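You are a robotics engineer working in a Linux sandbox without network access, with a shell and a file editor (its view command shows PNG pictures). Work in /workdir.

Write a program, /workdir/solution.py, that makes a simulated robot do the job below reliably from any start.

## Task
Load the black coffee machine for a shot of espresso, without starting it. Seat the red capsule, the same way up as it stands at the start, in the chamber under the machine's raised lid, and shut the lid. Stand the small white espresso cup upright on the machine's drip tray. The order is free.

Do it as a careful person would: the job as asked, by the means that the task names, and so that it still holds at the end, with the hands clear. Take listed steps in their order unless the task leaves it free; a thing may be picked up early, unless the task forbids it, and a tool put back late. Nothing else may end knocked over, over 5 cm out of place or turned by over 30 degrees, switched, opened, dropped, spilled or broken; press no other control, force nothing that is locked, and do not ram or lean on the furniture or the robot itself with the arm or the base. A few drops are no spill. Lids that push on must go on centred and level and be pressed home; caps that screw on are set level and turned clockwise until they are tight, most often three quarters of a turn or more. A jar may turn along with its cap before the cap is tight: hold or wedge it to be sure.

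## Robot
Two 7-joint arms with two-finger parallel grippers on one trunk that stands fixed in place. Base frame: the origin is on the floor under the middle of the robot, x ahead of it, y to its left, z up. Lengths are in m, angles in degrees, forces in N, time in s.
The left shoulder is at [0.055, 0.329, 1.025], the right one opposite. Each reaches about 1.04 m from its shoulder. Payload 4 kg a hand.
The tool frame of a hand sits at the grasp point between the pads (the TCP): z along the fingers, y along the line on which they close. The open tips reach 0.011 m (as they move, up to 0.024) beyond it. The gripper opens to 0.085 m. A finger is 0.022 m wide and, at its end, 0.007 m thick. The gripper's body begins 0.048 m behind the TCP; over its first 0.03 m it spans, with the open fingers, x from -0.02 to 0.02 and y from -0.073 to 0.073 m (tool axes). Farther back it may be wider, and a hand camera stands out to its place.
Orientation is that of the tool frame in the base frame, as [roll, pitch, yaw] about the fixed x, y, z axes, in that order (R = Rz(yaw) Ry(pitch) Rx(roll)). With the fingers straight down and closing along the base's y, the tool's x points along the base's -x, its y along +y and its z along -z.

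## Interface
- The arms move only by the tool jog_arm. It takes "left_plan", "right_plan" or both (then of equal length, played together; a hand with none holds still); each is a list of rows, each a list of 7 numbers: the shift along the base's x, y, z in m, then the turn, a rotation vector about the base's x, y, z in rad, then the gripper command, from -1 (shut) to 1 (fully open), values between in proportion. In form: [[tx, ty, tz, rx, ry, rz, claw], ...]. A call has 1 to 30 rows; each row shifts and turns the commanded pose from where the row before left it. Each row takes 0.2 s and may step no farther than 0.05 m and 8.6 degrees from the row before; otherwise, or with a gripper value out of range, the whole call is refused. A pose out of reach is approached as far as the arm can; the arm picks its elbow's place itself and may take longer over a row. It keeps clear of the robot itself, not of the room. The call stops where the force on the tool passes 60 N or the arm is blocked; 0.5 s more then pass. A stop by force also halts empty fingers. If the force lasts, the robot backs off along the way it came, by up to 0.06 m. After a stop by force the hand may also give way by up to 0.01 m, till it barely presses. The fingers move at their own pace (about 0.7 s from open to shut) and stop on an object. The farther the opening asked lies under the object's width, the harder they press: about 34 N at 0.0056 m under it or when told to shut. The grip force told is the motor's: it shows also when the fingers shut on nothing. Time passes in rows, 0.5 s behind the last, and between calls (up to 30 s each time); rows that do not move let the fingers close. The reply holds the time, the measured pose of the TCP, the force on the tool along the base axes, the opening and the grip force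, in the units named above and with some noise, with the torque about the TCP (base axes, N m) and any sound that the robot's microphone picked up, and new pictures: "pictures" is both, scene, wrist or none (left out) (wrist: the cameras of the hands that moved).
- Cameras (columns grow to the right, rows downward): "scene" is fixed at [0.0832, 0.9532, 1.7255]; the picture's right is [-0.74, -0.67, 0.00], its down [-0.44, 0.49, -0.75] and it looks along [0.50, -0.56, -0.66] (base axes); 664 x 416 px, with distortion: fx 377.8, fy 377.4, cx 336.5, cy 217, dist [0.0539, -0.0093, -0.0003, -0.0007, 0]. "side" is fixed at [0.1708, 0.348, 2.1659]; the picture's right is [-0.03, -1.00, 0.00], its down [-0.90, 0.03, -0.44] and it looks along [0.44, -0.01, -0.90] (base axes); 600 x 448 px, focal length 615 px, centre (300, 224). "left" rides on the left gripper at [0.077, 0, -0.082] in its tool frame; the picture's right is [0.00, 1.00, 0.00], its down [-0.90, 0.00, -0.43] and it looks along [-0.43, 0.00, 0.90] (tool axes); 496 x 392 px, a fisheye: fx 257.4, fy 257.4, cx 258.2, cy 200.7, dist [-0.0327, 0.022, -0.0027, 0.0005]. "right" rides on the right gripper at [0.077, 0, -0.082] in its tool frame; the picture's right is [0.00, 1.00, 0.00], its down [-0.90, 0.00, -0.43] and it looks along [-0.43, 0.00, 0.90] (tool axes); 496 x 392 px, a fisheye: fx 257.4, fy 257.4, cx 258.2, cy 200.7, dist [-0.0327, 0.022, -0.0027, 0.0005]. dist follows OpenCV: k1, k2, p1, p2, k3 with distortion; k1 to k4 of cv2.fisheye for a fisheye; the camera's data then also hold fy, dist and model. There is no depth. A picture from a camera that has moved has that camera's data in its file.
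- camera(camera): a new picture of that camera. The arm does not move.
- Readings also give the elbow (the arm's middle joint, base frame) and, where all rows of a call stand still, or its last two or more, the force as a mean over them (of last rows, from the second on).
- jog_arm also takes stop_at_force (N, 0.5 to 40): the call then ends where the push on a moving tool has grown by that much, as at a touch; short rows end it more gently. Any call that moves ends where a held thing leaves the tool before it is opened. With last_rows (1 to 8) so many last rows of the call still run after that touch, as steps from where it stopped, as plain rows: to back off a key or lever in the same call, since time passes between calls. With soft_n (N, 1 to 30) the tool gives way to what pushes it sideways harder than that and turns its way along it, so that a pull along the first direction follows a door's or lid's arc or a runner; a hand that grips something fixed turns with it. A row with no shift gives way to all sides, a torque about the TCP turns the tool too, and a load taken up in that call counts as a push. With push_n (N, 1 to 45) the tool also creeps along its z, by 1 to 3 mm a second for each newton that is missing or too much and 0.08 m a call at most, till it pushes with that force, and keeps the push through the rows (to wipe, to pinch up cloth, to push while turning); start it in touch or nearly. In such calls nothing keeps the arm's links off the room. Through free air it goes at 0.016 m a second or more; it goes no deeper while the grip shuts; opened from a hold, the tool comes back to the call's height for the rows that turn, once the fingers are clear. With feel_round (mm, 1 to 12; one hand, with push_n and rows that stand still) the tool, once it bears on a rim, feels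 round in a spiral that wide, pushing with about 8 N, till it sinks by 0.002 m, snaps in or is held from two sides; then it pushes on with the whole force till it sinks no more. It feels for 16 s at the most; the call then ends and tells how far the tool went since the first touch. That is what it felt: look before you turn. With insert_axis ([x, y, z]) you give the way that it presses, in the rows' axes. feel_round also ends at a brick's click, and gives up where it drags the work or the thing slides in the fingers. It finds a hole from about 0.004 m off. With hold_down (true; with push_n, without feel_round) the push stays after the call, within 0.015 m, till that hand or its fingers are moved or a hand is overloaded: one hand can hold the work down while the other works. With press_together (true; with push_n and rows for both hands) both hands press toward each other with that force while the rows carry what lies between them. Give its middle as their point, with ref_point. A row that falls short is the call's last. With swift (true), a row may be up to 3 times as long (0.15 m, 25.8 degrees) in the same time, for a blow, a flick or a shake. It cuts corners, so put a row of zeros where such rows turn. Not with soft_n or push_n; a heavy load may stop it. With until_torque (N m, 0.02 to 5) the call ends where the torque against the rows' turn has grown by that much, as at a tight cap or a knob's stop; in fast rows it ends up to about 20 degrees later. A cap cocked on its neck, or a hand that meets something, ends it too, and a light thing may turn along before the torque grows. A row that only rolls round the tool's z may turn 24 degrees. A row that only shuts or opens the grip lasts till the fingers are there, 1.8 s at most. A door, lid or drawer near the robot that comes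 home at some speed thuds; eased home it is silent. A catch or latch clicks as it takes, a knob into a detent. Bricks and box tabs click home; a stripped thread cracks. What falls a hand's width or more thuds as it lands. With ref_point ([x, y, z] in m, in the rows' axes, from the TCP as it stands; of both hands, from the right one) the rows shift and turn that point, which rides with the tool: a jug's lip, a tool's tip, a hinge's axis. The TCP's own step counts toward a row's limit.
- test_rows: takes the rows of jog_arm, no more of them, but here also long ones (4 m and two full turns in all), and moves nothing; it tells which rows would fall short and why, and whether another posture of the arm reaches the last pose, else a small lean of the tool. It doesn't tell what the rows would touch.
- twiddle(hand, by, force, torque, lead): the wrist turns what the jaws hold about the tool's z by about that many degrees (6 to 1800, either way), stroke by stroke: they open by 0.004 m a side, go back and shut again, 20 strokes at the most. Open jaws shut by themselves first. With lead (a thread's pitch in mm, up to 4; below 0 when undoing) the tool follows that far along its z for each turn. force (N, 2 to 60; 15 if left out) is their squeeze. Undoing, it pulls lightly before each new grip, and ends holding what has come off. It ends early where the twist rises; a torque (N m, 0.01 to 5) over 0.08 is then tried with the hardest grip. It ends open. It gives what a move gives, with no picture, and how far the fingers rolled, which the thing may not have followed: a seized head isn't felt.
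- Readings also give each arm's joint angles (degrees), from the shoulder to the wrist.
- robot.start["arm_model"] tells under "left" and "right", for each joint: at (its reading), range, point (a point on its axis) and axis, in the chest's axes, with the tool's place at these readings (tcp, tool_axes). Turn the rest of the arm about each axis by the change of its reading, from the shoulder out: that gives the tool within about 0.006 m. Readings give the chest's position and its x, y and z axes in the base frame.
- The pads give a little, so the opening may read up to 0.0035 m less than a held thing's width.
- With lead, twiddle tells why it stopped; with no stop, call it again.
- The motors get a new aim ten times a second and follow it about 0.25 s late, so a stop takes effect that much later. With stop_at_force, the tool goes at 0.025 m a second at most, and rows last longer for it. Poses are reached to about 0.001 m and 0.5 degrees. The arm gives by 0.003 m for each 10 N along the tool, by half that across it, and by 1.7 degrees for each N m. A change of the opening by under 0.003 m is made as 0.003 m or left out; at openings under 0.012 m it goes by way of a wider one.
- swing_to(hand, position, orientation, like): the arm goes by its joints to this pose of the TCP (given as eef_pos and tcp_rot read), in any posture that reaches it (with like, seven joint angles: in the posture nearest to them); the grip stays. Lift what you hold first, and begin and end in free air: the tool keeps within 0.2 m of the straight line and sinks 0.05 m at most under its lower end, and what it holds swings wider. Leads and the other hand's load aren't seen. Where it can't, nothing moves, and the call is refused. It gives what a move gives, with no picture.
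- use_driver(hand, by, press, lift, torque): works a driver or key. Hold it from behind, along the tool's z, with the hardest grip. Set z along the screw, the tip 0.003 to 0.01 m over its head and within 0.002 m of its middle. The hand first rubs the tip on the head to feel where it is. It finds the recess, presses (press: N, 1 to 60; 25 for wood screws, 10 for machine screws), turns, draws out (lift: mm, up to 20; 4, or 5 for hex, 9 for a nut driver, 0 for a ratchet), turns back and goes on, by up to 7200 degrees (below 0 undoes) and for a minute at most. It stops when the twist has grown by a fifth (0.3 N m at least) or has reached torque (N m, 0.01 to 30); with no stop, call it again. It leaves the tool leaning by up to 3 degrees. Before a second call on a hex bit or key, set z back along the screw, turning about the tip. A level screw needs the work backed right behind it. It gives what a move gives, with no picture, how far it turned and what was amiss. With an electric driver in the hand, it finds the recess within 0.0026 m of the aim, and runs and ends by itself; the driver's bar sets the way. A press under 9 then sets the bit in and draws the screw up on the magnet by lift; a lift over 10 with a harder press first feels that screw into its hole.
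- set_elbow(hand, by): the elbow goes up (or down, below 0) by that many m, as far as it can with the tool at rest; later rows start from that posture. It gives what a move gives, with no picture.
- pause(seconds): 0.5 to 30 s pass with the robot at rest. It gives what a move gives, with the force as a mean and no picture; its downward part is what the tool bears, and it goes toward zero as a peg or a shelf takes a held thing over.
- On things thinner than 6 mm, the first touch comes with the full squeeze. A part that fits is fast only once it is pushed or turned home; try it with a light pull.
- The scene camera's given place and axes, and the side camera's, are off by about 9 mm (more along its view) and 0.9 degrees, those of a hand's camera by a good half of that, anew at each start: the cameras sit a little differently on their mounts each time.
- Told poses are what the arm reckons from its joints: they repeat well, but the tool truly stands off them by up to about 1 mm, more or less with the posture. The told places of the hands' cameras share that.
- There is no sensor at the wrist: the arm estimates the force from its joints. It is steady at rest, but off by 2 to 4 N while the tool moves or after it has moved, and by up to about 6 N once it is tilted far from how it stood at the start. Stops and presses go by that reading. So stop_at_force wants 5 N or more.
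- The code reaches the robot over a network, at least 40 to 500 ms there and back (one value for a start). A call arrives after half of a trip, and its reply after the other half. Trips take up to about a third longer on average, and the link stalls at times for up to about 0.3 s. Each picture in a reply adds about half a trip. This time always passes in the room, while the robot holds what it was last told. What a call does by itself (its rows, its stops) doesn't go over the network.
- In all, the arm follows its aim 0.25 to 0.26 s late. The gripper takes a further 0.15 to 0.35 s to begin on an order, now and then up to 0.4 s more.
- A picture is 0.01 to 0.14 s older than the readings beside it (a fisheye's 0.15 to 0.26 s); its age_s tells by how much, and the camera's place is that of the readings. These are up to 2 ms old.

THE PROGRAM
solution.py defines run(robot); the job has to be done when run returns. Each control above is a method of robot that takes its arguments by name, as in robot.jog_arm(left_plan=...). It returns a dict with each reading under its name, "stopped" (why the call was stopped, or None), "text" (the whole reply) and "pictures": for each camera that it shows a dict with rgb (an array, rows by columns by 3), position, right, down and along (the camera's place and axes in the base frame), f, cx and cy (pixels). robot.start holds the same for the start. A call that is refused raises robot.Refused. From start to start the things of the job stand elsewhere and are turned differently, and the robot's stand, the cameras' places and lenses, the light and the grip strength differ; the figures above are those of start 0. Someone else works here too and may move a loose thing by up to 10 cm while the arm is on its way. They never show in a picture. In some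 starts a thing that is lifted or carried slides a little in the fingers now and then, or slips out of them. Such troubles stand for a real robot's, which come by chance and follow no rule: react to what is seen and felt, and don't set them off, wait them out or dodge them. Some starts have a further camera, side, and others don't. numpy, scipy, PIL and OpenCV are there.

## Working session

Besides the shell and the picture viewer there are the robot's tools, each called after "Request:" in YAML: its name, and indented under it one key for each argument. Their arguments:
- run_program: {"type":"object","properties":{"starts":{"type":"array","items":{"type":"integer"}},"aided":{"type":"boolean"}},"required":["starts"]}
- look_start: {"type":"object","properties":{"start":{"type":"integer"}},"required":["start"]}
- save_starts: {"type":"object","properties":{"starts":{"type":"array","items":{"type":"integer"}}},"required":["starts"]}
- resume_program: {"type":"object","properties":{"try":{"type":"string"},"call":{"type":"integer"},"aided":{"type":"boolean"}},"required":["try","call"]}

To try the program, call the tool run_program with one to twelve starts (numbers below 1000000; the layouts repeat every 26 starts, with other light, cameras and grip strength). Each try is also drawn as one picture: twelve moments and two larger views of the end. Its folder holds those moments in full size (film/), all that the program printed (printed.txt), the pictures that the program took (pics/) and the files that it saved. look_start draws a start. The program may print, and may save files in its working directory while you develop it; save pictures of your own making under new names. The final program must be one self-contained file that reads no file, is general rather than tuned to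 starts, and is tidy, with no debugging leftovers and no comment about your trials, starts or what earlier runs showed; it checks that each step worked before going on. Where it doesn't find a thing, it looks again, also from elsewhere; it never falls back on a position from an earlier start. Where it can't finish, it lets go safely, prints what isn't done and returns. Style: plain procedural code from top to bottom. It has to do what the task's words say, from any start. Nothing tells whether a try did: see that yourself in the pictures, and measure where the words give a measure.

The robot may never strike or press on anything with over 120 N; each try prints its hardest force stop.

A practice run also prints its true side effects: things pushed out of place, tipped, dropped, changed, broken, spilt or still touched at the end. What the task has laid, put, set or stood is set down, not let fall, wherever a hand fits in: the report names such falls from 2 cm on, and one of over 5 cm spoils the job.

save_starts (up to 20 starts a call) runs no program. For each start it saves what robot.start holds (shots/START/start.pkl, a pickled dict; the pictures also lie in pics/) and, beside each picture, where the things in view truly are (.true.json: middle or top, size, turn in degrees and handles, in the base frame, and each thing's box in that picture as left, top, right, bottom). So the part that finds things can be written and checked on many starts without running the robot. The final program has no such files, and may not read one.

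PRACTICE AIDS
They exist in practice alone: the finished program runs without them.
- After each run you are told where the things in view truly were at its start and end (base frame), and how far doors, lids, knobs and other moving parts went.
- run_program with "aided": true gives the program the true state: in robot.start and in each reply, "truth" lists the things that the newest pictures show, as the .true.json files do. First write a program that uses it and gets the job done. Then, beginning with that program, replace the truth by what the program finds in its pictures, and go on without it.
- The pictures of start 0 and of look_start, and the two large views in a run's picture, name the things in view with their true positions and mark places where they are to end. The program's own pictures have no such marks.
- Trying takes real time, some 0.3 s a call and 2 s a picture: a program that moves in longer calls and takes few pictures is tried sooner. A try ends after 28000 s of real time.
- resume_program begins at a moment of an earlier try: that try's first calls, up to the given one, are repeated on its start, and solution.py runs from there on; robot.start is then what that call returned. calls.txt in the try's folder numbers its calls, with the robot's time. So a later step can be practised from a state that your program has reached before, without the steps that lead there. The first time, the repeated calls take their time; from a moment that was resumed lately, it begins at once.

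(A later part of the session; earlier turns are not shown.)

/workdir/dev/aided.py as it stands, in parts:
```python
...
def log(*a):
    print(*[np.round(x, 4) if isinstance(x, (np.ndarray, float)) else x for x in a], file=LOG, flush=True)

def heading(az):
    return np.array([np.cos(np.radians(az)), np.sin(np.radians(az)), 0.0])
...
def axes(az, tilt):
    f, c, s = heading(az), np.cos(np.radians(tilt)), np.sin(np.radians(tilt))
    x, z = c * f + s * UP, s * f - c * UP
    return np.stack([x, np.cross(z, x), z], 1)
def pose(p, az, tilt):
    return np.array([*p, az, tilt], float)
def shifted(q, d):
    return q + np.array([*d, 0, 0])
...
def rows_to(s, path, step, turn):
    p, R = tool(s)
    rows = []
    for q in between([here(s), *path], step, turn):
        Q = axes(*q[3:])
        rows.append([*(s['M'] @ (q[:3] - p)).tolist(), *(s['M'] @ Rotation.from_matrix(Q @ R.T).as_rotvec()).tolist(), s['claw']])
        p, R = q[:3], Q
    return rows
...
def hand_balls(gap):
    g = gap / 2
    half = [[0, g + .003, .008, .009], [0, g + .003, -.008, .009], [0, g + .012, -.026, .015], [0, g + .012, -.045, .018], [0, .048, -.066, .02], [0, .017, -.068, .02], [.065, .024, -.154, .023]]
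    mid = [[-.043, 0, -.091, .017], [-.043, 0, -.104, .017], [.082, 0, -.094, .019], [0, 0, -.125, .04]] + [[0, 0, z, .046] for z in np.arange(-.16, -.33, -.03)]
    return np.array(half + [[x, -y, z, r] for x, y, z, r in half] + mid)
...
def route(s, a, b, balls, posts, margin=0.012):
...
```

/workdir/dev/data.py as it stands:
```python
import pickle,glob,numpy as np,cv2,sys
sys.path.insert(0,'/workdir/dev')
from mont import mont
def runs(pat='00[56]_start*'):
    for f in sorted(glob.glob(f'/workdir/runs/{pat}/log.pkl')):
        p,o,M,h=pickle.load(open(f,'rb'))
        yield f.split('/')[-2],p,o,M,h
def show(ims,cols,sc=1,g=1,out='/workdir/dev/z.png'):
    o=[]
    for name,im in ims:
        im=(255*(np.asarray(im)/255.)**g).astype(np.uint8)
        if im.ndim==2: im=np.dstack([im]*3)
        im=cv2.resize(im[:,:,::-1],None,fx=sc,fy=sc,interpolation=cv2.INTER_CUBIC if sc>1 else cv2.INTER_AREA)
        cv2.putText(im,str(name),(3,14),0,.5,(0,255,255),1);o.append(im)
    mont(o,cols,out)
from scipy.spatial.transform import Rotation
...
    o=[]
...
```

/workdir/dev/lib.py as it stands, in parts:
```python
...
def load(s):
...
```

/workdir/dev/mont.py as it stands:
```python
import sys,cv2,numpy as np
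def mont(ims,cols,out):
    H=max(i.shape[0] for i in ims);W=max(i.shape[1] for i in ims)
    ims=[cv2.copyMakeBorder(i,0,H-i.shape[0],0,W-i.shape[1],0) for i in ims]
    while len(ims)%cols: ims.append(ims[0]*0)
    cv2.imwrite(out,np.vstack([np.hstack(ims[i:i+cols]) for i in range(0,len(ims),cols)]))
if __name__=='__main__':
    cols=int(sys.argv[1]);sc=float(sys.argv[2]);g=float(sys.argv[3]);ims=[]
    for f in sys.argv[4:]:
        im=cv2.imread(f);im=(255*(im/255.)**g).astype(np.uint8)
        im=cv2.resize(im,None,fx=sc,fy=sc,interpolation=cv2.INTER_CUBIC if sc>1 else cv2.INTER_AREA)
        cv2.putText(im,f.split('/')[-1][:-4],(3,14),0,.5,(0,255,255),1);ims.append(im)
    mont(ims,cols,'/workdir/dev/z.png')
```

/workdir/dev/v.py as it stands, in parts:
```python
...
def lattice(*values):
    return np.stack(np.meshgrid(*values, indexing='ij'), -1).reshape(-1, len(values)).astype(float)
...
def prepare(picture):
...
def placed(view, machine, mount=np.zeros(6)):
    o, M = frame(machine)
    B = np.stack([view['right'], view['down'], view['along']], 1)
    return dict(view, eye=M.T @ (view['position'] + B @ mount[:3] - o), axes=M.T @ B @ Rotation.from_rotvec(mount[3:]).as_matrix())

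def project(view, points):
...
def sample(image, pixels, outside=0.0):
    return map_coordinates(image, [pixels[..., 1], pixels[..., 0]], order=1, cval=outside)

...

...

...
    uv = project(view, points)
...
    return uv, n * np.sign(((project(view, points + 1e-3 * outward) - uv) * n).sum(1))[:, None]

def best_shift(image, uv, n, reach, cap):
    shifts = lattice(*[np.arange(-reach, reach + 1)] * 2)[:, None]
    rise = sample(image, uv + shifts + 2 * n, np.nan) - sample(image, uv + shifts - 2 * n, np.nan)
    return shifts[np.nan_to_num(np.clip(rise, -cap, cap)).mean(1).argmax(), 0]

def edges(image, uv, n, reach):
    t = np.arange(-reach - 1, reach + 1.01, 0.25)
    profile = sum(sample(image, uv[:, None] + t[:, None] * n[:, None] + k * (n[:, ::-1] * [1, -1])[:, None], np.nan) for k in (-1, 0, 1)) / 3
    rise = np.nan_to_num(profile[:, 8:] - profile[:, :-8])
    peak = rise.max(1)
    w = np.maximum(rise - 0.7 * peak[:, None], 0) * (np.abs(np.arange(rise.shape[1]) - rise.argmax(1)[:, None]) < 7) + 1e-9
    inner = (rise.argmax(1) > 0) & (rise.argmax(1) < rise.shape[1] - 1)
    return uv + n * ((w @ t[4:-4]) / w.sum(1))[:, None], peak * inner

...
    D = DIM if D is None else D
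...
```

View /workdir/dev/z.png

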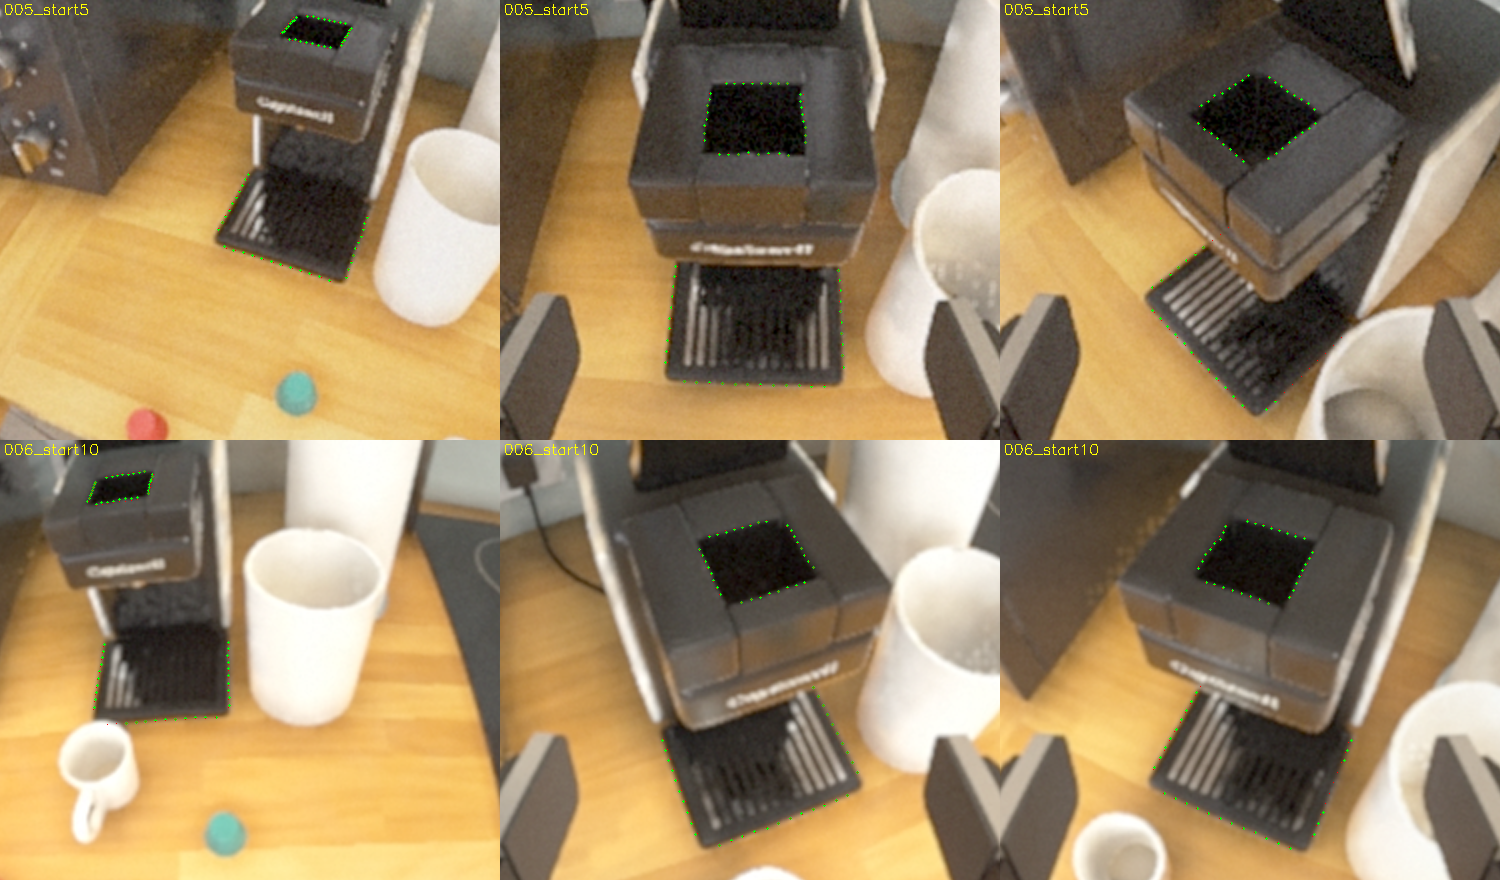

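```bash
cd /workdir/dev; python3 - <<'E'
s=open('v.py').read()
s=s[:s.index('def line(a, b, n)')]+'''
def stroke(start, end, count, outward):
    """Points along a straight edge, each with the edge's direction and the side that is brighter."""
    return np.array([[p, np.subtract(end, start), outward] for p in np.linspace(start, end, count)])

def normals(view, outline):
    points, along, outward = outline.transpose(1, 0, 2)
    uv = project(view, points)
    t = project(view, points + 0.01 * along) - uv
    n = t[:, ::-1] * [1, -1] / np.linalg.norm(t, axis=1)[:, None]
    return uv, n * np.sign(((project(view, points + 1e-3 * outward) - uv) * n).sum(1))[:, None]

def best_shift(image, uv, n, reach, cap):
    shifts = lattice(*[np.arange(-reach, reach + 1)] * 2)[:, None]
    rise = sample(image, uv + shifts + 2 * n, np.nan) - sample(image, uv + shifts - 2 * n, np.nan)
    return shifts[np.nan_to_num(np.clip(rise, -cap, cap)).mean(1).argmax(), 0]

def edges(image, uv, n, reach):
    t = np.arange(-reach - 1, reach + 1.01, 0.25)
    profile = sum(sample(image, uv[:, None] + t[:, None] * n[:, None] + k * (n[:, ::-1] * [1, -1])[:, None], np.nan) for k in (-1, 0, 1)) / 3
    rise = np.nan_to_num(profile[:, 8:] - profile[:, :-8])
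    peak = rise.max(1)
    w = np.maximum(rise - 0.7 * peak[:, None], 0) * (np.abs(np.arange(rise.shape[1]) - rise.argmax(1)[:, None]) < 7) + 1e-9
    inner = (rise.argmax(1) > 0) & (rise.argmax(1) < rise.shape[1] - 1)
    return uv + n * ((w @ t[4:-4]) / w.sum(1))[:, None], peak * inner

DIM = np.array([-.021, .021, .021, -.061, .064, .064, .934, 1.138, .011, -.011, .011, .0425, 0, .922])
def outline(view, part, D=None):
    D = DIM if D is None else D
    if part == 'mouth':
        return np.vstack([stroke([D[k], -.014, D[7]], [D[k], .014, D[7]], 8, [2 * k - 1, 0, 0]) for k in (0, 1)]
                         + [stroke([-.014, k * D[2], D[7]], [.014, k * D[2], D[7]], 8, [0, k, 0]) for k in (-1, 1)])
    if part == 'tray':
        out = [stroke([D[3], -.052, D[13]], [D[3], .052, D[13]], 12, [-1, 0, 0])]
        for k in (1, -1):
            y, z = (D[4], D[13]) if k * view['eye'][1] > .064 else (D[5], D[6])
            out.append(stroke([-.05, k * y, z], [.03, k * y, z], 10, [0, k, 0]))
        return np.vstack(out)
    y = (D[11] if part == 'left' else -D[11]) + D[12]
    return np.vstack([stroke([-.008, y, D[8]], [.008, y, D[8]], 6, [0, 0, 1]),
                      stroke([D[9], y, -.012], [D[9], y, .008], 6, [-1, 0, 0]),
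                      stroke([D[10], y, -.008], [D[10], y, .008], 6, [1, 0, 0])])

def measure(view, part, reach):
    shape = outline(view, part)
    uv, n = normals(view, shape)
    start = uv + best_shift(view['shade'], uv, n, reach, 0.8)
    at, rise = edges(view['bright'], start, n, 3)
    good = (rise > 0) & (sample(view['shade'], at + 2.5 * n) - sample(view['shade'], at - 2.5 * n) > 0.25) & (sample(view['dark'], at - 3 * n) > 0.5)
    if part == 'mouth':
        good &= sample(view['dark'], at + 3 * n) > 0.5
    if part == 'tray':
        good &= sample(view['wood'], at + 3 * n) > 0.5
    return shape[good, 0], at[good], n[good], good

def in_tool(view, rig):
    return dict(view, position=rig[0], right=rig[1][:, 0], down=rig[1][:, 1], along=rig[1][:, 2])

MOUNT_SPREAD = np.array([.004, .004, .005, .008, .008, .008])
def fit_machine(views, rig, machine, mount, reaches=(16, 3)):
    x = np.r_[machine, mount]
    jobs = [(v, part, 1) for v in views for part in ('mouth', 'tray')] + [(in_tool(v, rig), part, 0) for v in views for part in ('left', 'right')]
    for reach in reaches:
        seen = [measure(placed(v, k * x[:3], x[3:]), part, reach + (0 if k or reach < 5 else 12)) for v, part, k in jobs]
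        def misses(x):
            return np.concatenate([((project(placed(v, k * x[:3], x[3:]), P) - at) * n).sum(1) for (v, _, k), (P, at, n, _) in zip(jobs, seen)])
        for scale in (3, 0.7):
            def cost(x):
                m = misses(x) / scale
                return np.r_[scale * np.sign(m) * np.sqrt(np.log1p(m * m)), 1.5 * x[3:] / MOUNT_SPREAD]
            x = least_squares(cost, x, x_scale=np.r_[.01, .01, 1, MOUNT_SPREAD]).x
    return x, misses(x), list(zip(jobs, seen))
'''
open('v.py','w').write(s)
E
cat >> data.py <<'E'
from scipy.spatial.transform import Rotation
def getrig(p,h):
    o=[]
    for x in p[:3]:
        r=x['reading'];R=Rotation.from_euler('xyz',r[h+'_tcp_rot'],degrees=True).as_matrix();c=x['pic']
        o.append(np.c_[R.T@(c['position']-np.array(r[h+'_eef_pos'])),R.T@np.stack([c['right'],c['down'],c['along']],1)])
    o=np.mean(o,0);return o[:,0],o[:,1:]
def true_machine(o,M): return np.array([*o[:2],np.degrees(np.arctan2(M[1,0],M[0,0]))])
E
cat > t3.py <<'E'
import v as vv
from v import *
from data import *
np.set_printoptions(suppress=True,precision=1,linewidth=200)
R=[]
for n,p,o,M,h in runs():
    R.append((n,[prepare(x['pic']) for x in p if x['tag'] in('survey','machine')],getrig(p,h),true_machine(o,M),M))
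    print(n,R[-1][2][0]*1000,np.degrees(Rotation.from_matrix(R[-1][2][1]).as_rotvec()),p[0]['pic']['f'])
for it in range(2):
    F=[fit_machine(V,rig,tr,np.zeros(6)) for n,V,rig,tr,M in R]
    def res(z):
        D=z[:14];o=[(D-vv.DIM)/.003]
        for i,(f,r) in enumerate(zip(F,R)):
            x=z[14+9*i:23+9*i]
            for (v,part,k),(P,at,n,good) in f[2]:
                w=placed(v,k*x[:3],x[3:]);m=((project(w,outline(w,part,D)[good,0])-at)*n).sum(1)/.7
                o.append(.7*np.sign(m)*np.sqrt(np.log1p(m*m)))
            o+=[1.5*x[3:]/MOUNT_SPREAD,1.5*(x[:3]-r[3])/[.0008,.0008,.1]]
        return np.concatenate(o)
    z=least_squares(res,np.r_[vv.DIM,np.concatenate([f[0] for f in F])],x_scale=np.r_[[.001]*14,np.tile(np.r_[.01,.01,1,MOUNT_SPREAD],len(F))],max_nfev=8).x
    vv.DIM=z[:14];print(list(np.round(vv.DIM,4)))
for n,V,rig,tr,M in R:
    x,r,seen=fit_machine(V,rig,tr+[.008,-.008,5],np.zeros(6))
    e=lambda m:np.r_[1000*M.T[:2,:2]@(m-tr)[:2],(m-tr)[2]]
    print(n,e(x[:3]),x[3:6]*1000,np.degrees(x[6:]),[len(q[1][0]) for q in seen],'%.2f %.2f'%(np.median(abs(r)),np.mean(abs(r)<1)))
E
time python3 t3.py | sed 's/np.float64//g'
```

```text
005_start4 [ 76.2  -0.7 -81.7] [-19.9 -19.9  88.4] 257.4
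005_start5 [ 76.2   0.2 -81.2] [-20.  -20.   88.4] 257.4
006_start1 [ 76.4   0.4 -81.2] [-20.  -20.   88.4] 257.4
006_start10 [ 76.3  -0.9 -81.5] [-20.  -19.9  88.4] 257.4
006_start12 [ 76.6   0.7 -81. ] [-20.  -20.   88.4] 257.4
006_start15 [ 76.4   0.  -81.2] [-20.  -19.9  88.4] 257.4
006_start24 [ 76.9  -0.3 -80.5] [-19.9 -20.1  88.3] 257.4
006_start3 [ 76.9  -0.8 -81.1] [-20.  -20.   88.3] 257.4
006_start7 [ 76.3   0.7 -81.5] [-19.9 -20.   88.4] 257.4
006_start8 [ 76.6  -0.3 -81.2] [-20.1 -20.   88.4] 257.4
[(-0.0195), (0.0215), (0.0204), (-0.0581), (0.0638), (0.0645), (0.9338), (1.1384), (0.0102), (-0.0088), (0.0145), (0.0417), (0.0002), (0.9227)]
[(-0.0194), (0.0215), (0.0204), (-0.0579), (0.0637), (0.0644), (0.9345), (1.1387), (0.0086), (-0.0072), (0.0158), (0.041), (0.0002), (0.9231)]
005_start4 [-0.5  0.1  0.2] [ 4.6 -6.9 -4.2] [-0.3  0.1  0.3] [32, 26, 32, 32, 32, 24, 17, 17, 17, 17, 17, 17] 0.16 0.97
005_start5 [0.4 0.8 0.2] [ 1.6 -2.2  1.7] [-0.4 -0.2 -0.7] [32, 32, 32, 32, 32, 22, 17, 17, 17, 17, 17, 17] 0.18 0.96
006_start1 [0.1 0.6 0.1] [ 4.6  1.5 -1.5] [ 0.   0.9 -0.6] [32, 32, 32, 32, 32, 22, 16, 17, 17, 17, 16, 17] 0.16 0.97
006_start10 [ 0.1 -0.5  0.1] [ 2.6 -0.7  1.9] [ 0.1 -0.  -0.1] [32, 30, 32, 32, 32, 29, 17, 17, 17, 17, 17, 17] 0.19 0.96
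006_start12 [ 1.2 -1.4  0.4] [-1.2  2.5  0.7] [-0.   0.1  0. ] [32, 32, 32, 32, 32, 26, 17, 17, 17, 17, 17, 17] 0.33 0.90
006_start15 [-0.9 -1.8  0.2] [3.8 2.6 6.6] [-0.6  0.2  0. ] [31, 27, 32, 32, 32, 22, 16, 16, 17, 17, 17, 17] 0.30 0.86
006_start24 [-0.1 -0.1  0.1] [1.9 0.5 3.1] [-0.1  0.3  0.4] [32, 32, 32, 32, 32, 25, 17, 17, 17, 17, 17, 17] 0.16 0.96
006_start3 [ 0.2 -0.4  0.2] [ 2.9  3.2 -0.4] [0.  0.3 0.1] [32, 26, 32, 32, 32, 27, 17, 17, 17, 17, 17, 17] 0.14 0.98
006_start7 [ 0.3 -1.3  0.2] [-2.6 -0.5 -1.8] [-0.1 -0.3  0.3] [32, 32, 32, 32, 32, 29, 17, 16, 17, 17, 17, 17] 0.16 0.95
006_start8 [-0.8  0.1  0.1] [-0.1  2.  -2.2] [-0.   0.1 -0.4] [32, 32, 31, 32, 32, 22, 17, 17, 17, 17, 17, 17] 0.16 0.96
real	0m30.167s
user	0m31.610s
sys	0m0.336s
```

```bash
cd /workdir/dev; cat > t4.py <<'E'
import v as vv
from v import *
from data import *
import lib
np.set_printoptions(suppress=True,precision=1,linewidth=200)
ims=[]
for n,p,o,M,h in runs():
    d=lib.load(int(n.split('start')[1]))[0]
    r0=getrig([dict(reading=d,pic=d['pictures'][h])],h)
    if n[-2:] in('12','15','t3'):
        print(n,r0[0]*1000,[ (getrig([x],h)[0]-r0[0])*1000 for x in p[:7]],[x['pic']['age_s'] for x in p[:3]])
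    else: print(n,r0[0]*1000)
    if n[-2:] in('12','15','t3'):
        V=[prepare(x['pic']) for x in p[:3]]
        x,r,seen=fit_machine(V,r0,true_machine(o,M),np.zeros(6))
        print([ (part,float(np.round(np.median(abs(((project(placed(v,k*x[:3],x[3:]),P)-at)*nn).sum(1))),2))) for (v,part,k),(P,at,nn,_) in seen])
        im=cv2.resize((255*(V[1]['rgb']/255.)**.6).astype(np.uint8),None,fx=4,fy=4,interpolation=cv2.INTER_CUBIC)
        for (v,part,k),(P,at,nn,_) in seen[8:10]:
            for a in at: cv2.circle(im,tuple(np.round(4*a+1.5).astype(int)),2,(0,255,0),-1)
            w=placed(v,0*x[:3],x[3:])
            for a in project(w,outline(w,part)[:,0]): cv2.circle(im,tuple(np.round(4*a+1.5).astype(int)),1,(255,0,0),-1)
        ims+=[(n,im[920:1360,340:800]),(n,im[920:1360,1260:1720])]
show(ims[:3],3)
E
python3 t4.py | sed 's/array//g'
```

```text
005_start4 [ 77.2   0.5 -81. ]
005_start5 [ 77.1   0.1 -80.7]
006_start1 [ 76.8  -0.1 -80.8]
006_start10 [ 77.2   1.  -81.1]
006_start12 [ 76.6  -0.5 -81.2] [([0.1, 1.3, 0.4]), ([-0.1,  1.2,  0.1]), ([ 0. ,  1. , -0.1]), ([0.3, 1.4, 0.4]), ([0.2, 1. , 0.8]), ([0.3, 1. , 0.2]), ([0.4, 0.8, 0.5])] [0.185, 0.187, 0.214]
[('mouth', 0.35), ('tray', 0.37), ('mouth', 1.82), ('tray', 1.05), ('mouth', 0.75), ('tray', 0.54), ('left', 0.28), ('right', 0.17), ('left', 0.26), ('right', 0.16), ('left', 0.3), ('right', 0.09)]
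006_start15 [ 77.1   0.4 -80.9] [([-0.3, -0.2, -0.2]), ([-0.7, -0.4, -0.4]), ([-0.9, -0.5, -0.2]), ([-0.1, -0.8, -0.5]), ([-0.4, -0.5, -0.4]), ([-0.8, -0.3, -0.4]), ([-1. , -1. , -0.3])] [0.226, 0.232, 0.234]
[('mouth', 0.55), ('tray', 0.4), ('mouth', 0.94), ('tray', 0.42), ('mouth', 1.83), ('tray', 0.43), ('left', 0.21), ('right', 0.25), ('left', 0.19), ('right', 0.24), ('left', 0.27), ('right', 0.14)]
006_start24 [ 76.2   0.5 -80.9]
006_start3 [ 76.5   0.9 -81.1] [([ 0.6, -2. ,  0.1]), ([ 0.2, -1.5, -0.3]), ([ 0.3, -1.5,  0.4]), ([ 0.1, -1.6,  0.1]), ([ 0. , -1.9, -0.1]), ([ 0.2, -1.8,  0.2]), ([ 0.3, -2.6, -0.1])] [0.235, 0.227, 0.236]
[('mouth', 0.3), ('tray', 0.28), ('mouth', 0.24), ('tray', 0.5), ('mouth', 1.22), ('tray', 0.07), ('left', 0.16), ('right', 0.22), ('left', 0.16), ('right', 0.17), ('left', 0.16), ('right', 0.23)]
006_start7 [ 77.2  -0.5 -80.8]
006_start8 [ 76.6  -0.2 -80.6]
```

View /workdir/dev/z.png

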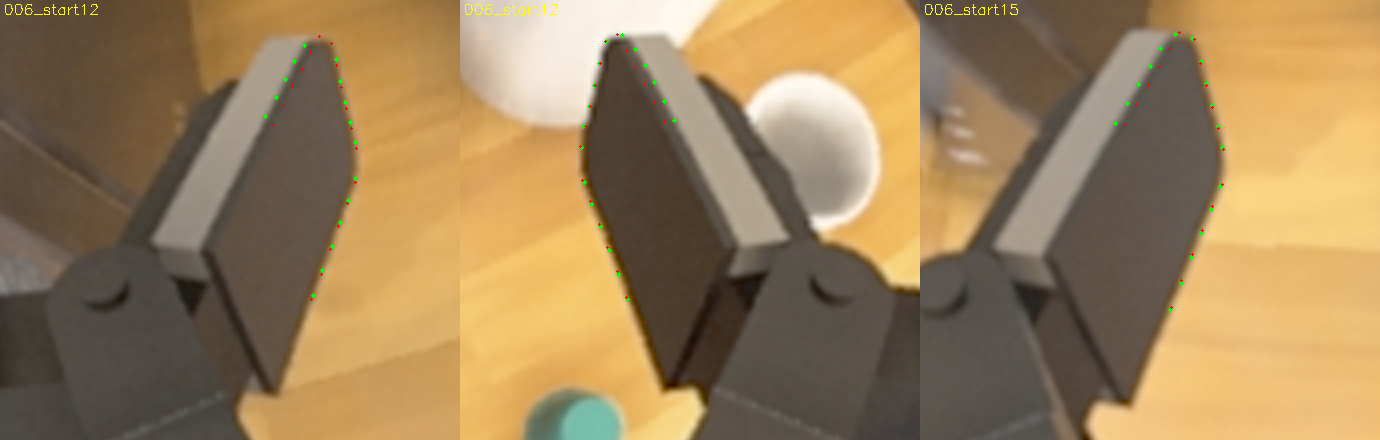

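```bash
cd /workdir/dev; cat > t5.py <<'E'
import v as vv
from v import *
from data import *
np.set_printoptions(suppress=True,precision=1,linewidth=200)
vv.DIM=np.array([-.0195,.0215,.0204,-.058,.0638,.0645,.934,1.1385,.0102,-.0088,.0145,.0417,0,.923])
for n,p,o,M,h in runs():
    rig=getrig(p,h);tr=true_machine(o,M)
    e=lambda m:np.r_[1000*M.T[:2,:2]@(m-tr)[:2],(m-tr)[2]]
    out=[]
    for hyp in 'AB':
        V=[]
        for x in p:
            if x['tag'] in('survey','machine','cap_pre','cup_done'):
                v=prepare(x['pic'])
                if hyp=='B':
                    r=x['reading'];R=Rotation.from_euler('xyz',r[h+'_tcp_rot'],degrees=True).as_matrix()
                    v=in_tool(v,(np.array(r[h+'_eef_pos'])+R@rig[0],R@rig[1]))
                V.append(v)
        x,r,seen=fit_machine(V[:3],rig,tr,np.zeros(6))
        out+=[e(x[:3]),[float(np.round(np.mean(abs(((project(placed(v,k*x[:3],x[3:]),P)-at)*nn).sum(1))),1)) for (v,part,k),(P,at,nn,_) in seen[:6]]]
    print(n,*out)
    if n[-2:] in('12','15'):
        for (v,part,k),(P,at,nn,_) in seen[:6:2]: print('   ',((project(placed(v,k*x[:3],x[3:]),P)-at)*nn).sum(1)[::2])
E
python3 t5.py
```

```text
005_start4 [-0.5  0.2  0.2] [0.2, 0.1, 0.2, 0.1, 0.2, 0.3] [-0.4  0.   0.1] [0.2, 0.1, 0.2, 0.1, 0.2, 0.3]
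005_start5 [0.4 1.  0.2] [0.2, 0.2, 0.4, 0.2, 0.3, 0.2] [0.3 1.  0.3] [0.2, 0.2, 0.5, 0.2, 0.4, 0.3]
006_start1 [0.1 0.7 0.1] [0.2, 0.1, 0.3, 0.1, 0.3, 0.3] [-0.2  0.4  0.1] [0.2, 0.1, 0.4, 0.1, 0.3, 0.3]
006_start10 [ 0.1 -0.4  0. ] [0.3, 0.3, 0.3, 0.1, 0.3, 0.2] [ 0.5 -0.4  0.1] [0.3, 0.3, 0.2, 0.1, 0.2, 0.2]
006_start12 [ 1.1 -1.4  0.3] [0.4, 0.5, 1.5, 0.3, 0.7, 0.2] [ 1.2 -1.4  0.3] [0.5, 0.4, 1.5, 0.3, 0.7, 0.2]
    [ 0.8  0.6  0.4  0.7 -0.3 -0.3 -0.1 -0.2  0.5  0.5  0.5  0.5 -0.4 -0.7 -0.8 -0.6]
    [ 0.1 -0.  -0.1 -0.1 -0.4 -0.6 -0.4 -0.6  2.5  2.5  2.   1.9 -3.2 -2.9 -2.9 -2.9]
    [-1.1 -1.2 -0.9 -0.5  0.6  0.4  0.5  0.6 -0.6 -0.5 -0.6 -0.6  1.   0.3  1.4  0.9]
006_start15 [-0.9 -1.8  0.2] [0.4, 0.4, 0.7, 0.2, 0.9, 0.5] [-1.3 -1.7  0.2] [0.3, 0.4, 0.7, 0.3, 0.7, 0.4]
    [ 0.5  0.6  0.8  0.4 -0.3 -0.   0.2  0.3 -0.   0.1  0.1  0.2  0.3  0.7 -0.1  0.1]
    [ 1.3  0.5  0.4  0.4 -0.5 -0.5  0.1 -0.   1.   1.   0.7  1.4 -1.2 -0.1 -0.2  1.5]
    [-1.1 -0.9 -1.  -1.   1.3  1.   1.3  1.3 -0.1 -0.3  0.3  0.7  0.2  0.2  0.4  0.4]
006_start24 [-0.2  0.   0.1] [0.4, 0.1, 0.3, 0.1, 0.3, 0.3] [-0.4 -0.2  0.1] [0.4, 0.1, 0.3, 0.2, 0.2, 0.2]
006_start3 [ 0.1 -0.4  0.2] [0.2, 0.1, 0.4, 0.1, 0.3, 0.2] [ 0.5 -0.2  0.2] [0.2, 0.1, 0.4, 0.1, 0.3, 0.1]
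006_start7 [ 0.3 -1.1  0.2] [0.4, 0.1, 0.4, 0.3, 0.3, 0.2] [ 0.4 -0.7  0.2] [0.4, 0.1, 0.4, 0.1, 0.3, 0.1]
006_start8 [-0.9  0.3  0.1] [0.2, 0.1, 0.6, 0.2, 0.2, 0.3] [-0.8  0.3  0.2] [0.2, 0.1, 0.7, 0.2, 0.3, 0.3]
```

```bash
cd /workdir/dev; cat > t6.py <<'E'
import v as vv
from v import *
from data import *
np.set_printoptions(suppress=True,precision=1,linewidth=200)
vv.DIM=np.array([-.0195,.0215,.0204,-.058,.0638,.0645,.934,1.1385,.0102,-.0088,.0145,.0417,0,.923])
for n,p,o,M,h in runs():
    if n[-2:] not in('12','15','t8','t7'): continue
    rig=getrig(p,h);tr=true_machine(o,M)
    e=lambda m:np.r_[1000*M.T[:2,:2]@(m-tr)[:2],(m-tr)[2]]
    V=[prepare(x['pic']) for x in p if x['tag'] in('survey','machine')]
    x,r,seen=fit_machine(V,rig,tr,np.zeros(6))
    for name,S in (('all',seen),('nofing',seen[:6])):
      for free in (0,1):
        def mis(x): return [((project(placed(dict(v,f=v['f']+x[9],fy=v['fy']+x[9],cx=v['cx']+x[10],cy=v['cy']+x[11]),k*x[:3],x[3:9]),P)-at)*nn).sum(1) for (v,part,k),(P,at,nn,_) in S]
        y=least_squares(lambda x:np.r_[np.concatenate(mis(x)),.3*x[3:9]/MOUNT_SPREAD,x[9:]*(0.05 if free else 100)],np.r_[x,0,0,0],x_scale=np.r_[.01,.01,1,MOUNT_SPREAD,1,1,1]).x
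        print(n,name,e(y[:3]),y[3:6]*1000,np.degrees(y[6:9]),y[9:],[float(np.round(np.mean(abs(m)),1)) for m in mis(y)])
    for x in p[:3]: print('   ',x['reading']['time_s'],x['pic']['age_s'],x['reading'][h+'_joint angles'])
E
python3 t6.py
```

```text
006_start12 all [ 1.7 -0.2  0.4] [-1.1  2.7  0.9] [ 0.1 -0.   0. ] [ 0.  0. -0.] [0.5, 0.5, 0.9, 0.2, 1.0, 0.2, 0.5, 0.3, 0.5, 0.3, 0.5, 0.4]
006_start12 all [ 2.4 -0.2  0.3] [-0.9  2.4 -0.6] [ 4.  -0.3  0.2] [  1.4  -1.1 -17.2] [0.3, 0.5, 0.8, 0.3, 0.8, 0.2, 0.4, 0.4, 0.4, 0.4, 0.4, 0.4]
006_start12 nofing [ 3.7 -1.8  0.5] [ 2.1 -0.5  2.5] [-0.2 -0.3 -0.1] [-0. -0.  0.] [0.2, 0.1, 0.3, 0.2, 0.2, 0.3]
006_start12 nofing [ 3.7 -1.8  0.5] [ 2.  -0.9  4.9] [-0.2 -0.4 -0.1] [-1.6 -0.5 -0.3] [0.2, 0.1, 0.2, 0.2, 0.2, 0.3]
    9.3 0.185 [-111.7, 8.8, -143.8, 99.5, 33.3, 50.8, -41.7]
    12.8 0.187 [-58.2, 30.7, -71.5, 89.6, 14.8, 21.9, 16.4]
    15.7 0.214 [36.8, 20.6, 14.7, 83.3, 55.2, 44.9, -77.8]
006_start15 all [-1.4 -1.8  0. ] [3.6 2.6 7.1] [-0.6  0.2  0. ] [-0.  0. -0.] [0.4, 0.5, 0.8, 0.3, 0.7, 0.4, 0.3, 0.4, 0.3, 0.4, 0.3, 0.4]
006_start15 all [-1.2 -1.8  0. ] [3.6 2.3 6.8] [1.3 0.7 0.1] [ 0.1  2.2 -8.7] [0.3, 0.5, 0.8, 0.3, 0.6, 0.4, 0.3, 0.3, 0.3, 0.4, 0.3, 0.4]
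006_start15 nofing [-0.3 -3.7  0. ] [7.  1.9 6.9] [-0.7 -0.1 -0. ] [ 0. -0. -0.] [0.4, 0.3, 0.4, 0.2, 0.3, 0.2]
006_start15 nofing [-0.3 -3.7  0. ] [7.2 2.8 1.8] [ 0.  -0.1 -0.1] [ 3.5 -0.  -2.7] [0.4, 0.3, 0.4, 0.3, 0.2, 0.2]
    10.7 0.226 [80.2, 0.4, 39.3, 92.6, 43.1, 72.3, -75.6]
    14.0 0.232 [53.7, 32.7, 48.9, 72.9, 33.1, 56.4, -75.3]
    18.4 0.234 [-8.4, 4.9, -1.4, 103.5, -20.5, 12.4, 22.7]
006_start7 all [ 0.4 -1.1  0.2] [-2.9 -0.4 -1.6] [-0.1 -0.3  0.3] [-0.  0. -0.] [0.4, 0.1, 0.4, 0.3, 0.4, 0.2, 0.2, 0.3, 0.2, 0.3, 0.2, 0.2]
006_start7 all [ 0.3 -1.2  0.1] [-2.8 -0.6 -1.2] [0.3 0.5 0.4] [-0.5  3.4 -2. ] [0.4, 0.1, 0.4, 0.2, 0.3, 0.2, 0.2, 0.3, 0.2, 0.3, 0.2, 0.2]
006_start7 nofing [ 0.4 -2.3  0.2] [-1.  -0.4 -2. ] [-0.1 -0.4  0.2] [-0.  0. -0.] [0.4, 0.2, 0.2, 0.2, 0.2, 0.1]
006_start7 nofing [ 0.4 -2.3  0.1] [-1.2 -0.6  0.1] [0.7 0.4 0.3] [-1.3  3.  -4. ] [0.4, 0.2, 0.2, 0.1, 0.2, 0.1]
    10.7 0.23 [-103.0, -36.1, -46.5, 102.6, -61.7, 75.1, 54.1]
    13.5 0.249 [-169.5, -33.0, -109.0, 83.8, -91.5, 76.1, 87.4]
    16.3 0.228 [-126.6, -57.7, -68.9, 86.4, -75.2, 52.1, 20.0]
006_start8 all [-0.6  0.6  0.4] [-0.4  2.2 -2. ] [ 0.   0.1 -0.4] [-0.  0.  0.] [0.2, 0.1, 0.6, 0.3, 0.2, 0.3, 0.2, 0.2, 0.3, 0.2, 0.2, 0.2]
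006_start8 all [-0.6  0.5  0.3] [-0.4  2.1 -1.8] [-0.1  0.5 -0.4] [-0.2  1.7  0.7] [0.2, 0.1, 0.6, 0.3, 0.2, 0.3, 0.2, 0.2, 0.2, 0.2, 0.2, 0.2]
006_start8 nofing [-0.7 -0.2  0.4] [ 0.7  2.8 -2.5] [ 0.1  0.1 -0.4] [ 0.  0. -0.] [0.2, 0.1, 0.5, 0.2, 0.2, 0.2]
006_start8 nofing [-0.7 -0.2  0.3] [ 0.6  3.1 -4.2] [ 0.4  0.6 -0.4] [ 1.2  2.  -1.1] [0.2, 0.1, 0.5, 0.2, 0.2, 0.3]
    8.7 0.212 [91.7, 27.6, 83.0, 78.7, 1.6, 61.9, -43.1]
    11.2 0.201 [54.7, 52.4, 76.7, 52.1, -7.1, 62.3, -53.0]
    13.9 0.192 [17.1, 13.6, 19.6, 93.3, -18.9, 14.2, 15.8]
```

```bash
cd /workdir/dev; cat > mk.py <<'E'
import sys,pickle,numpy as np,os
os.chdir('/tmp');sys.path.insert(0,'/workdir/dev')
import aided as A
p,o,M,h=pickle.load(open('/workdir/runs/006_start3/log.pkl','rb'))
r=[x for x in p if x['tag']=='cap_held'][0]['reading']
s=dict(reading=r,hand=h,o=o,M=M,az=10.,claw=-1.)
az0=3.3722;corner=lambda az,t,tip:A.axes(az,t)@[-.011,0,tip]
put=A.pose(.008*A.heading(az0)+(A.HEAD_TOP+.0015)*A.UP-corner(az0,57,.023),az0,57)
pre=A.shifted(put,-.06*A.heading(az0)+.025*A.UP);low=A.shifted(put,-.13*A.heading(az0)-.1*A.UP)
hover=np.array([-0.1612,0.0991,0.9938,10.,57.])
carry=A.route(s,hover,low,A.hand_balls(.03),[])+[A.shifted(low,.125*A.UP),pre]
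rows=np.round(A.rows_to(s,carry,.02,6),6)[:,:6].tolist()
gap=float(sys.argv[1])
open('/workdir/solution.py','w').write(f'''
def run(robot):
    c={gap}/.0425-1
    def jog(rows):
        r=robot.jog_arm(left_plan=[x+[c] for x in rows])
        print(r['time_s'],r['left_eef_pos'],r['left_finger_gap'],r['left_finger_force'],r['stopped'],r.get('heard'))
    def see(cam='left'):
        r=robot.camera(camera=cam)
        print('   ',[(t['centre'],t['tilt']) for t in r['truth'] if t['name']=='coffee capsule' and abs(t['centre'][1]-.37)>.002])
    if {len(sys.argv)>2}:
        jog([[0]*6]*3);see()
        jog([[0,0,.01,0,0,0]]*4+[[0]*6]);see()
    jog({rows}+[[0]*6]);see()
    robot.pause(seconds=2);see('scene')
''')
print(np.round(carry,3),len(rows))
E
python3 mk.py 0
```

```text
[[-0.161  0.099  1.061 10.    57.   ]
 [-0.135 -0.008  1.061  3.372 57.   ]
 [-0.135 -0.008  1.186  3.372 57.   ]
 [-0.065 -0.004  1.186  3.372 57.   ]] 21
```

Request:
resume_program:
  try: "006_start3"
  call: 36
  aided: true

```text
start 3: the program ran to its end; ended at 62 s after 4 calls; force stops 0; side effects: coffee capsule is still touched; picture: runs/010_start3/film.png
truly, at the start (base frame, m): coffee capsule middle [0.665, 0.53, 0.933], turned 61.0 degrees; capsule chamber top [0.821, 0.43, 1.11], turned 0.0 degrees; capsule lid middle [0.857, 0.43, 1.195], turned to 62.0 degrees (shut 0.0, open 80.0); espresso cup middle [0.614, 0.179, 0.949], turned 158.0 degrees; coffee machine drip tray top [0.812, 0.43, 0.936], turned 0.0 degrees; hob four zone key middle [0.624, -0.305, 0.926], slid to -0.0 (shut 0.0, open 0.002); hob three zone key middle [0.624, -0.265, 0.926], slid to -0.0 (shut 0.0, open 0.002); hob two zone key middle [0.624, -0.225, 0.926], slid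 to -0.0 (shut 0.0, open 0.002); hob one zone key middle [0.624, -0.185, 0.926], slid to -0.0 (shut 0.0, open 0.002); oven temperature dial middle [0.564, -0.325, 0.82], turned to 0.0 degrees (shut 0.0, open 260.0); hob plus key middle [0.624, -0.125, 0.926], slid to -0.0 (shut 0.0, open 0.002); hob minus key middle [0.624, -0.085, 0.926], slid to -0.0 (shut 0.0, open 0.002); tap spout middle [0.279, 1.067, 1.192], turned to 0.0 degrees (shut 0.0, open 60.0); hob power key middle [0.624, -0.045, 0.926], slid to -0.0 (shut 0.0, open 0.002)
truly, at the end (base frame, m): coffee capsule middle [0.762, 0.427, 1.165], turned 54.0 degrees; capsule chamber top [0.821, 0.43, 1.11], turned 0.0 degrees; capsule lid middle [0.857, 0.43, 1.195], turned to 62.0 degrees (shut 0.0, open 80.0); espresso cup middle [0.796, 0.433, 0.965], turned 170.0 degrees; coffee machine drip tray top [0.812, 0.43, 0.936], turned 0.0 degrees; coffee key middle [0.92, 0.43, 1.136], slid to -0.0 (shut 0.0, open 0.002); capsule coffee machine middle [0.933, 0.43, 1.03], turned -90.0 degrees; used capsule pot middle [0.8, 0.295, 0.995], turned 0.0 degrees; microwave power dial middle [0.76, 0.676, 1.114], turned to 180.0 degrees (shut 0.0, open 180.0); coffee capsule middle [0.645, 0.37, 0.933], turned 0.0 degrees; kitchen roll middle [0.93, 0.25, 1.04], turned 0.0 degrees; microwave timer dial middle [0.76, 0.676, 1.017], turned to -0.0 degrees (shut 0.0, open 300.0); hob four zone key middle [0.624, -0.305, 0.926], slid to -0.0 (shut 0.0, open 0.002); hob three zone key middle [0.624, -0.265, 0.926], slid to -0.0 (shut 0.0, open 0.002); hob two zone key middle [0.624, -0.225, 0.926], slid to -0.0 (shut 0.0, open 0.002); kitchen roll holder middle [0.93, 0.25, 1.057], turned 0.0 degrees
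truly, parts that move: capsule lid turns from 0 (shut) to 80 (open) degrees: 62 at the start, 62 to 62 on the way, 62 at the end; hob four zone key slides from 0 (shut) to 2 (open) mm: -0 at the start, -0 to -0 on the way, -0 at the end; hob three zone key slides from 0 (shut) to 2 (open) mm: -0 at the start, -0 to -0 on the way, -0 at the end; hob two zone key slides from 0 (shut) to 2 (open) mm: -0 at the start, -0 to -0 on the way, -0 at the end; hob one zone key slides from 0 (shut) to 2 (open) mm: -0 at the start, -0 to -0 on the way, -0 at the end; oven temperature dial turns from 0 (shut) to 260 (open) degrees: 0 at the start, 0 to 0 on the way, 0 at the end; hob plus key slides from 0 (shut) to 2 (open) mm: -0 at the start, -0 to -0 on the way, -0 at the end; hob minus key slides from 0 (shut) to 2 (open) mm: -0 at the start, -0 to -0 on the way, -0 at the end
59.1 [0.7564, 0.4259, 1.1861] 0.0288 40.4 None None
    [([0.762, 0.427, 1.165], 0)]
    [([0.762, 0.427, 1.165], 0)]
```

```bash
cd /workdir/dev; cp aided.py ../solution.py; python3 - <<'E'
from data import *
L=[]
for n,p,o,M,h in runs():
    if n in('006_start12','006_start1'):
        d={}
        for x in p: d.setdefault(x['tag'],[]).append(x['pic']['rgb'])
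        for t,i in (('cup_hover',0),('cup_held',1),('cup_done',0),('cap_over',0),('cap_done',0),('lid_done',0)): L.append((t,d[t][i][30:370,70:440]))
show(L,4,1,.75)
E
```

```text
(no output)
```

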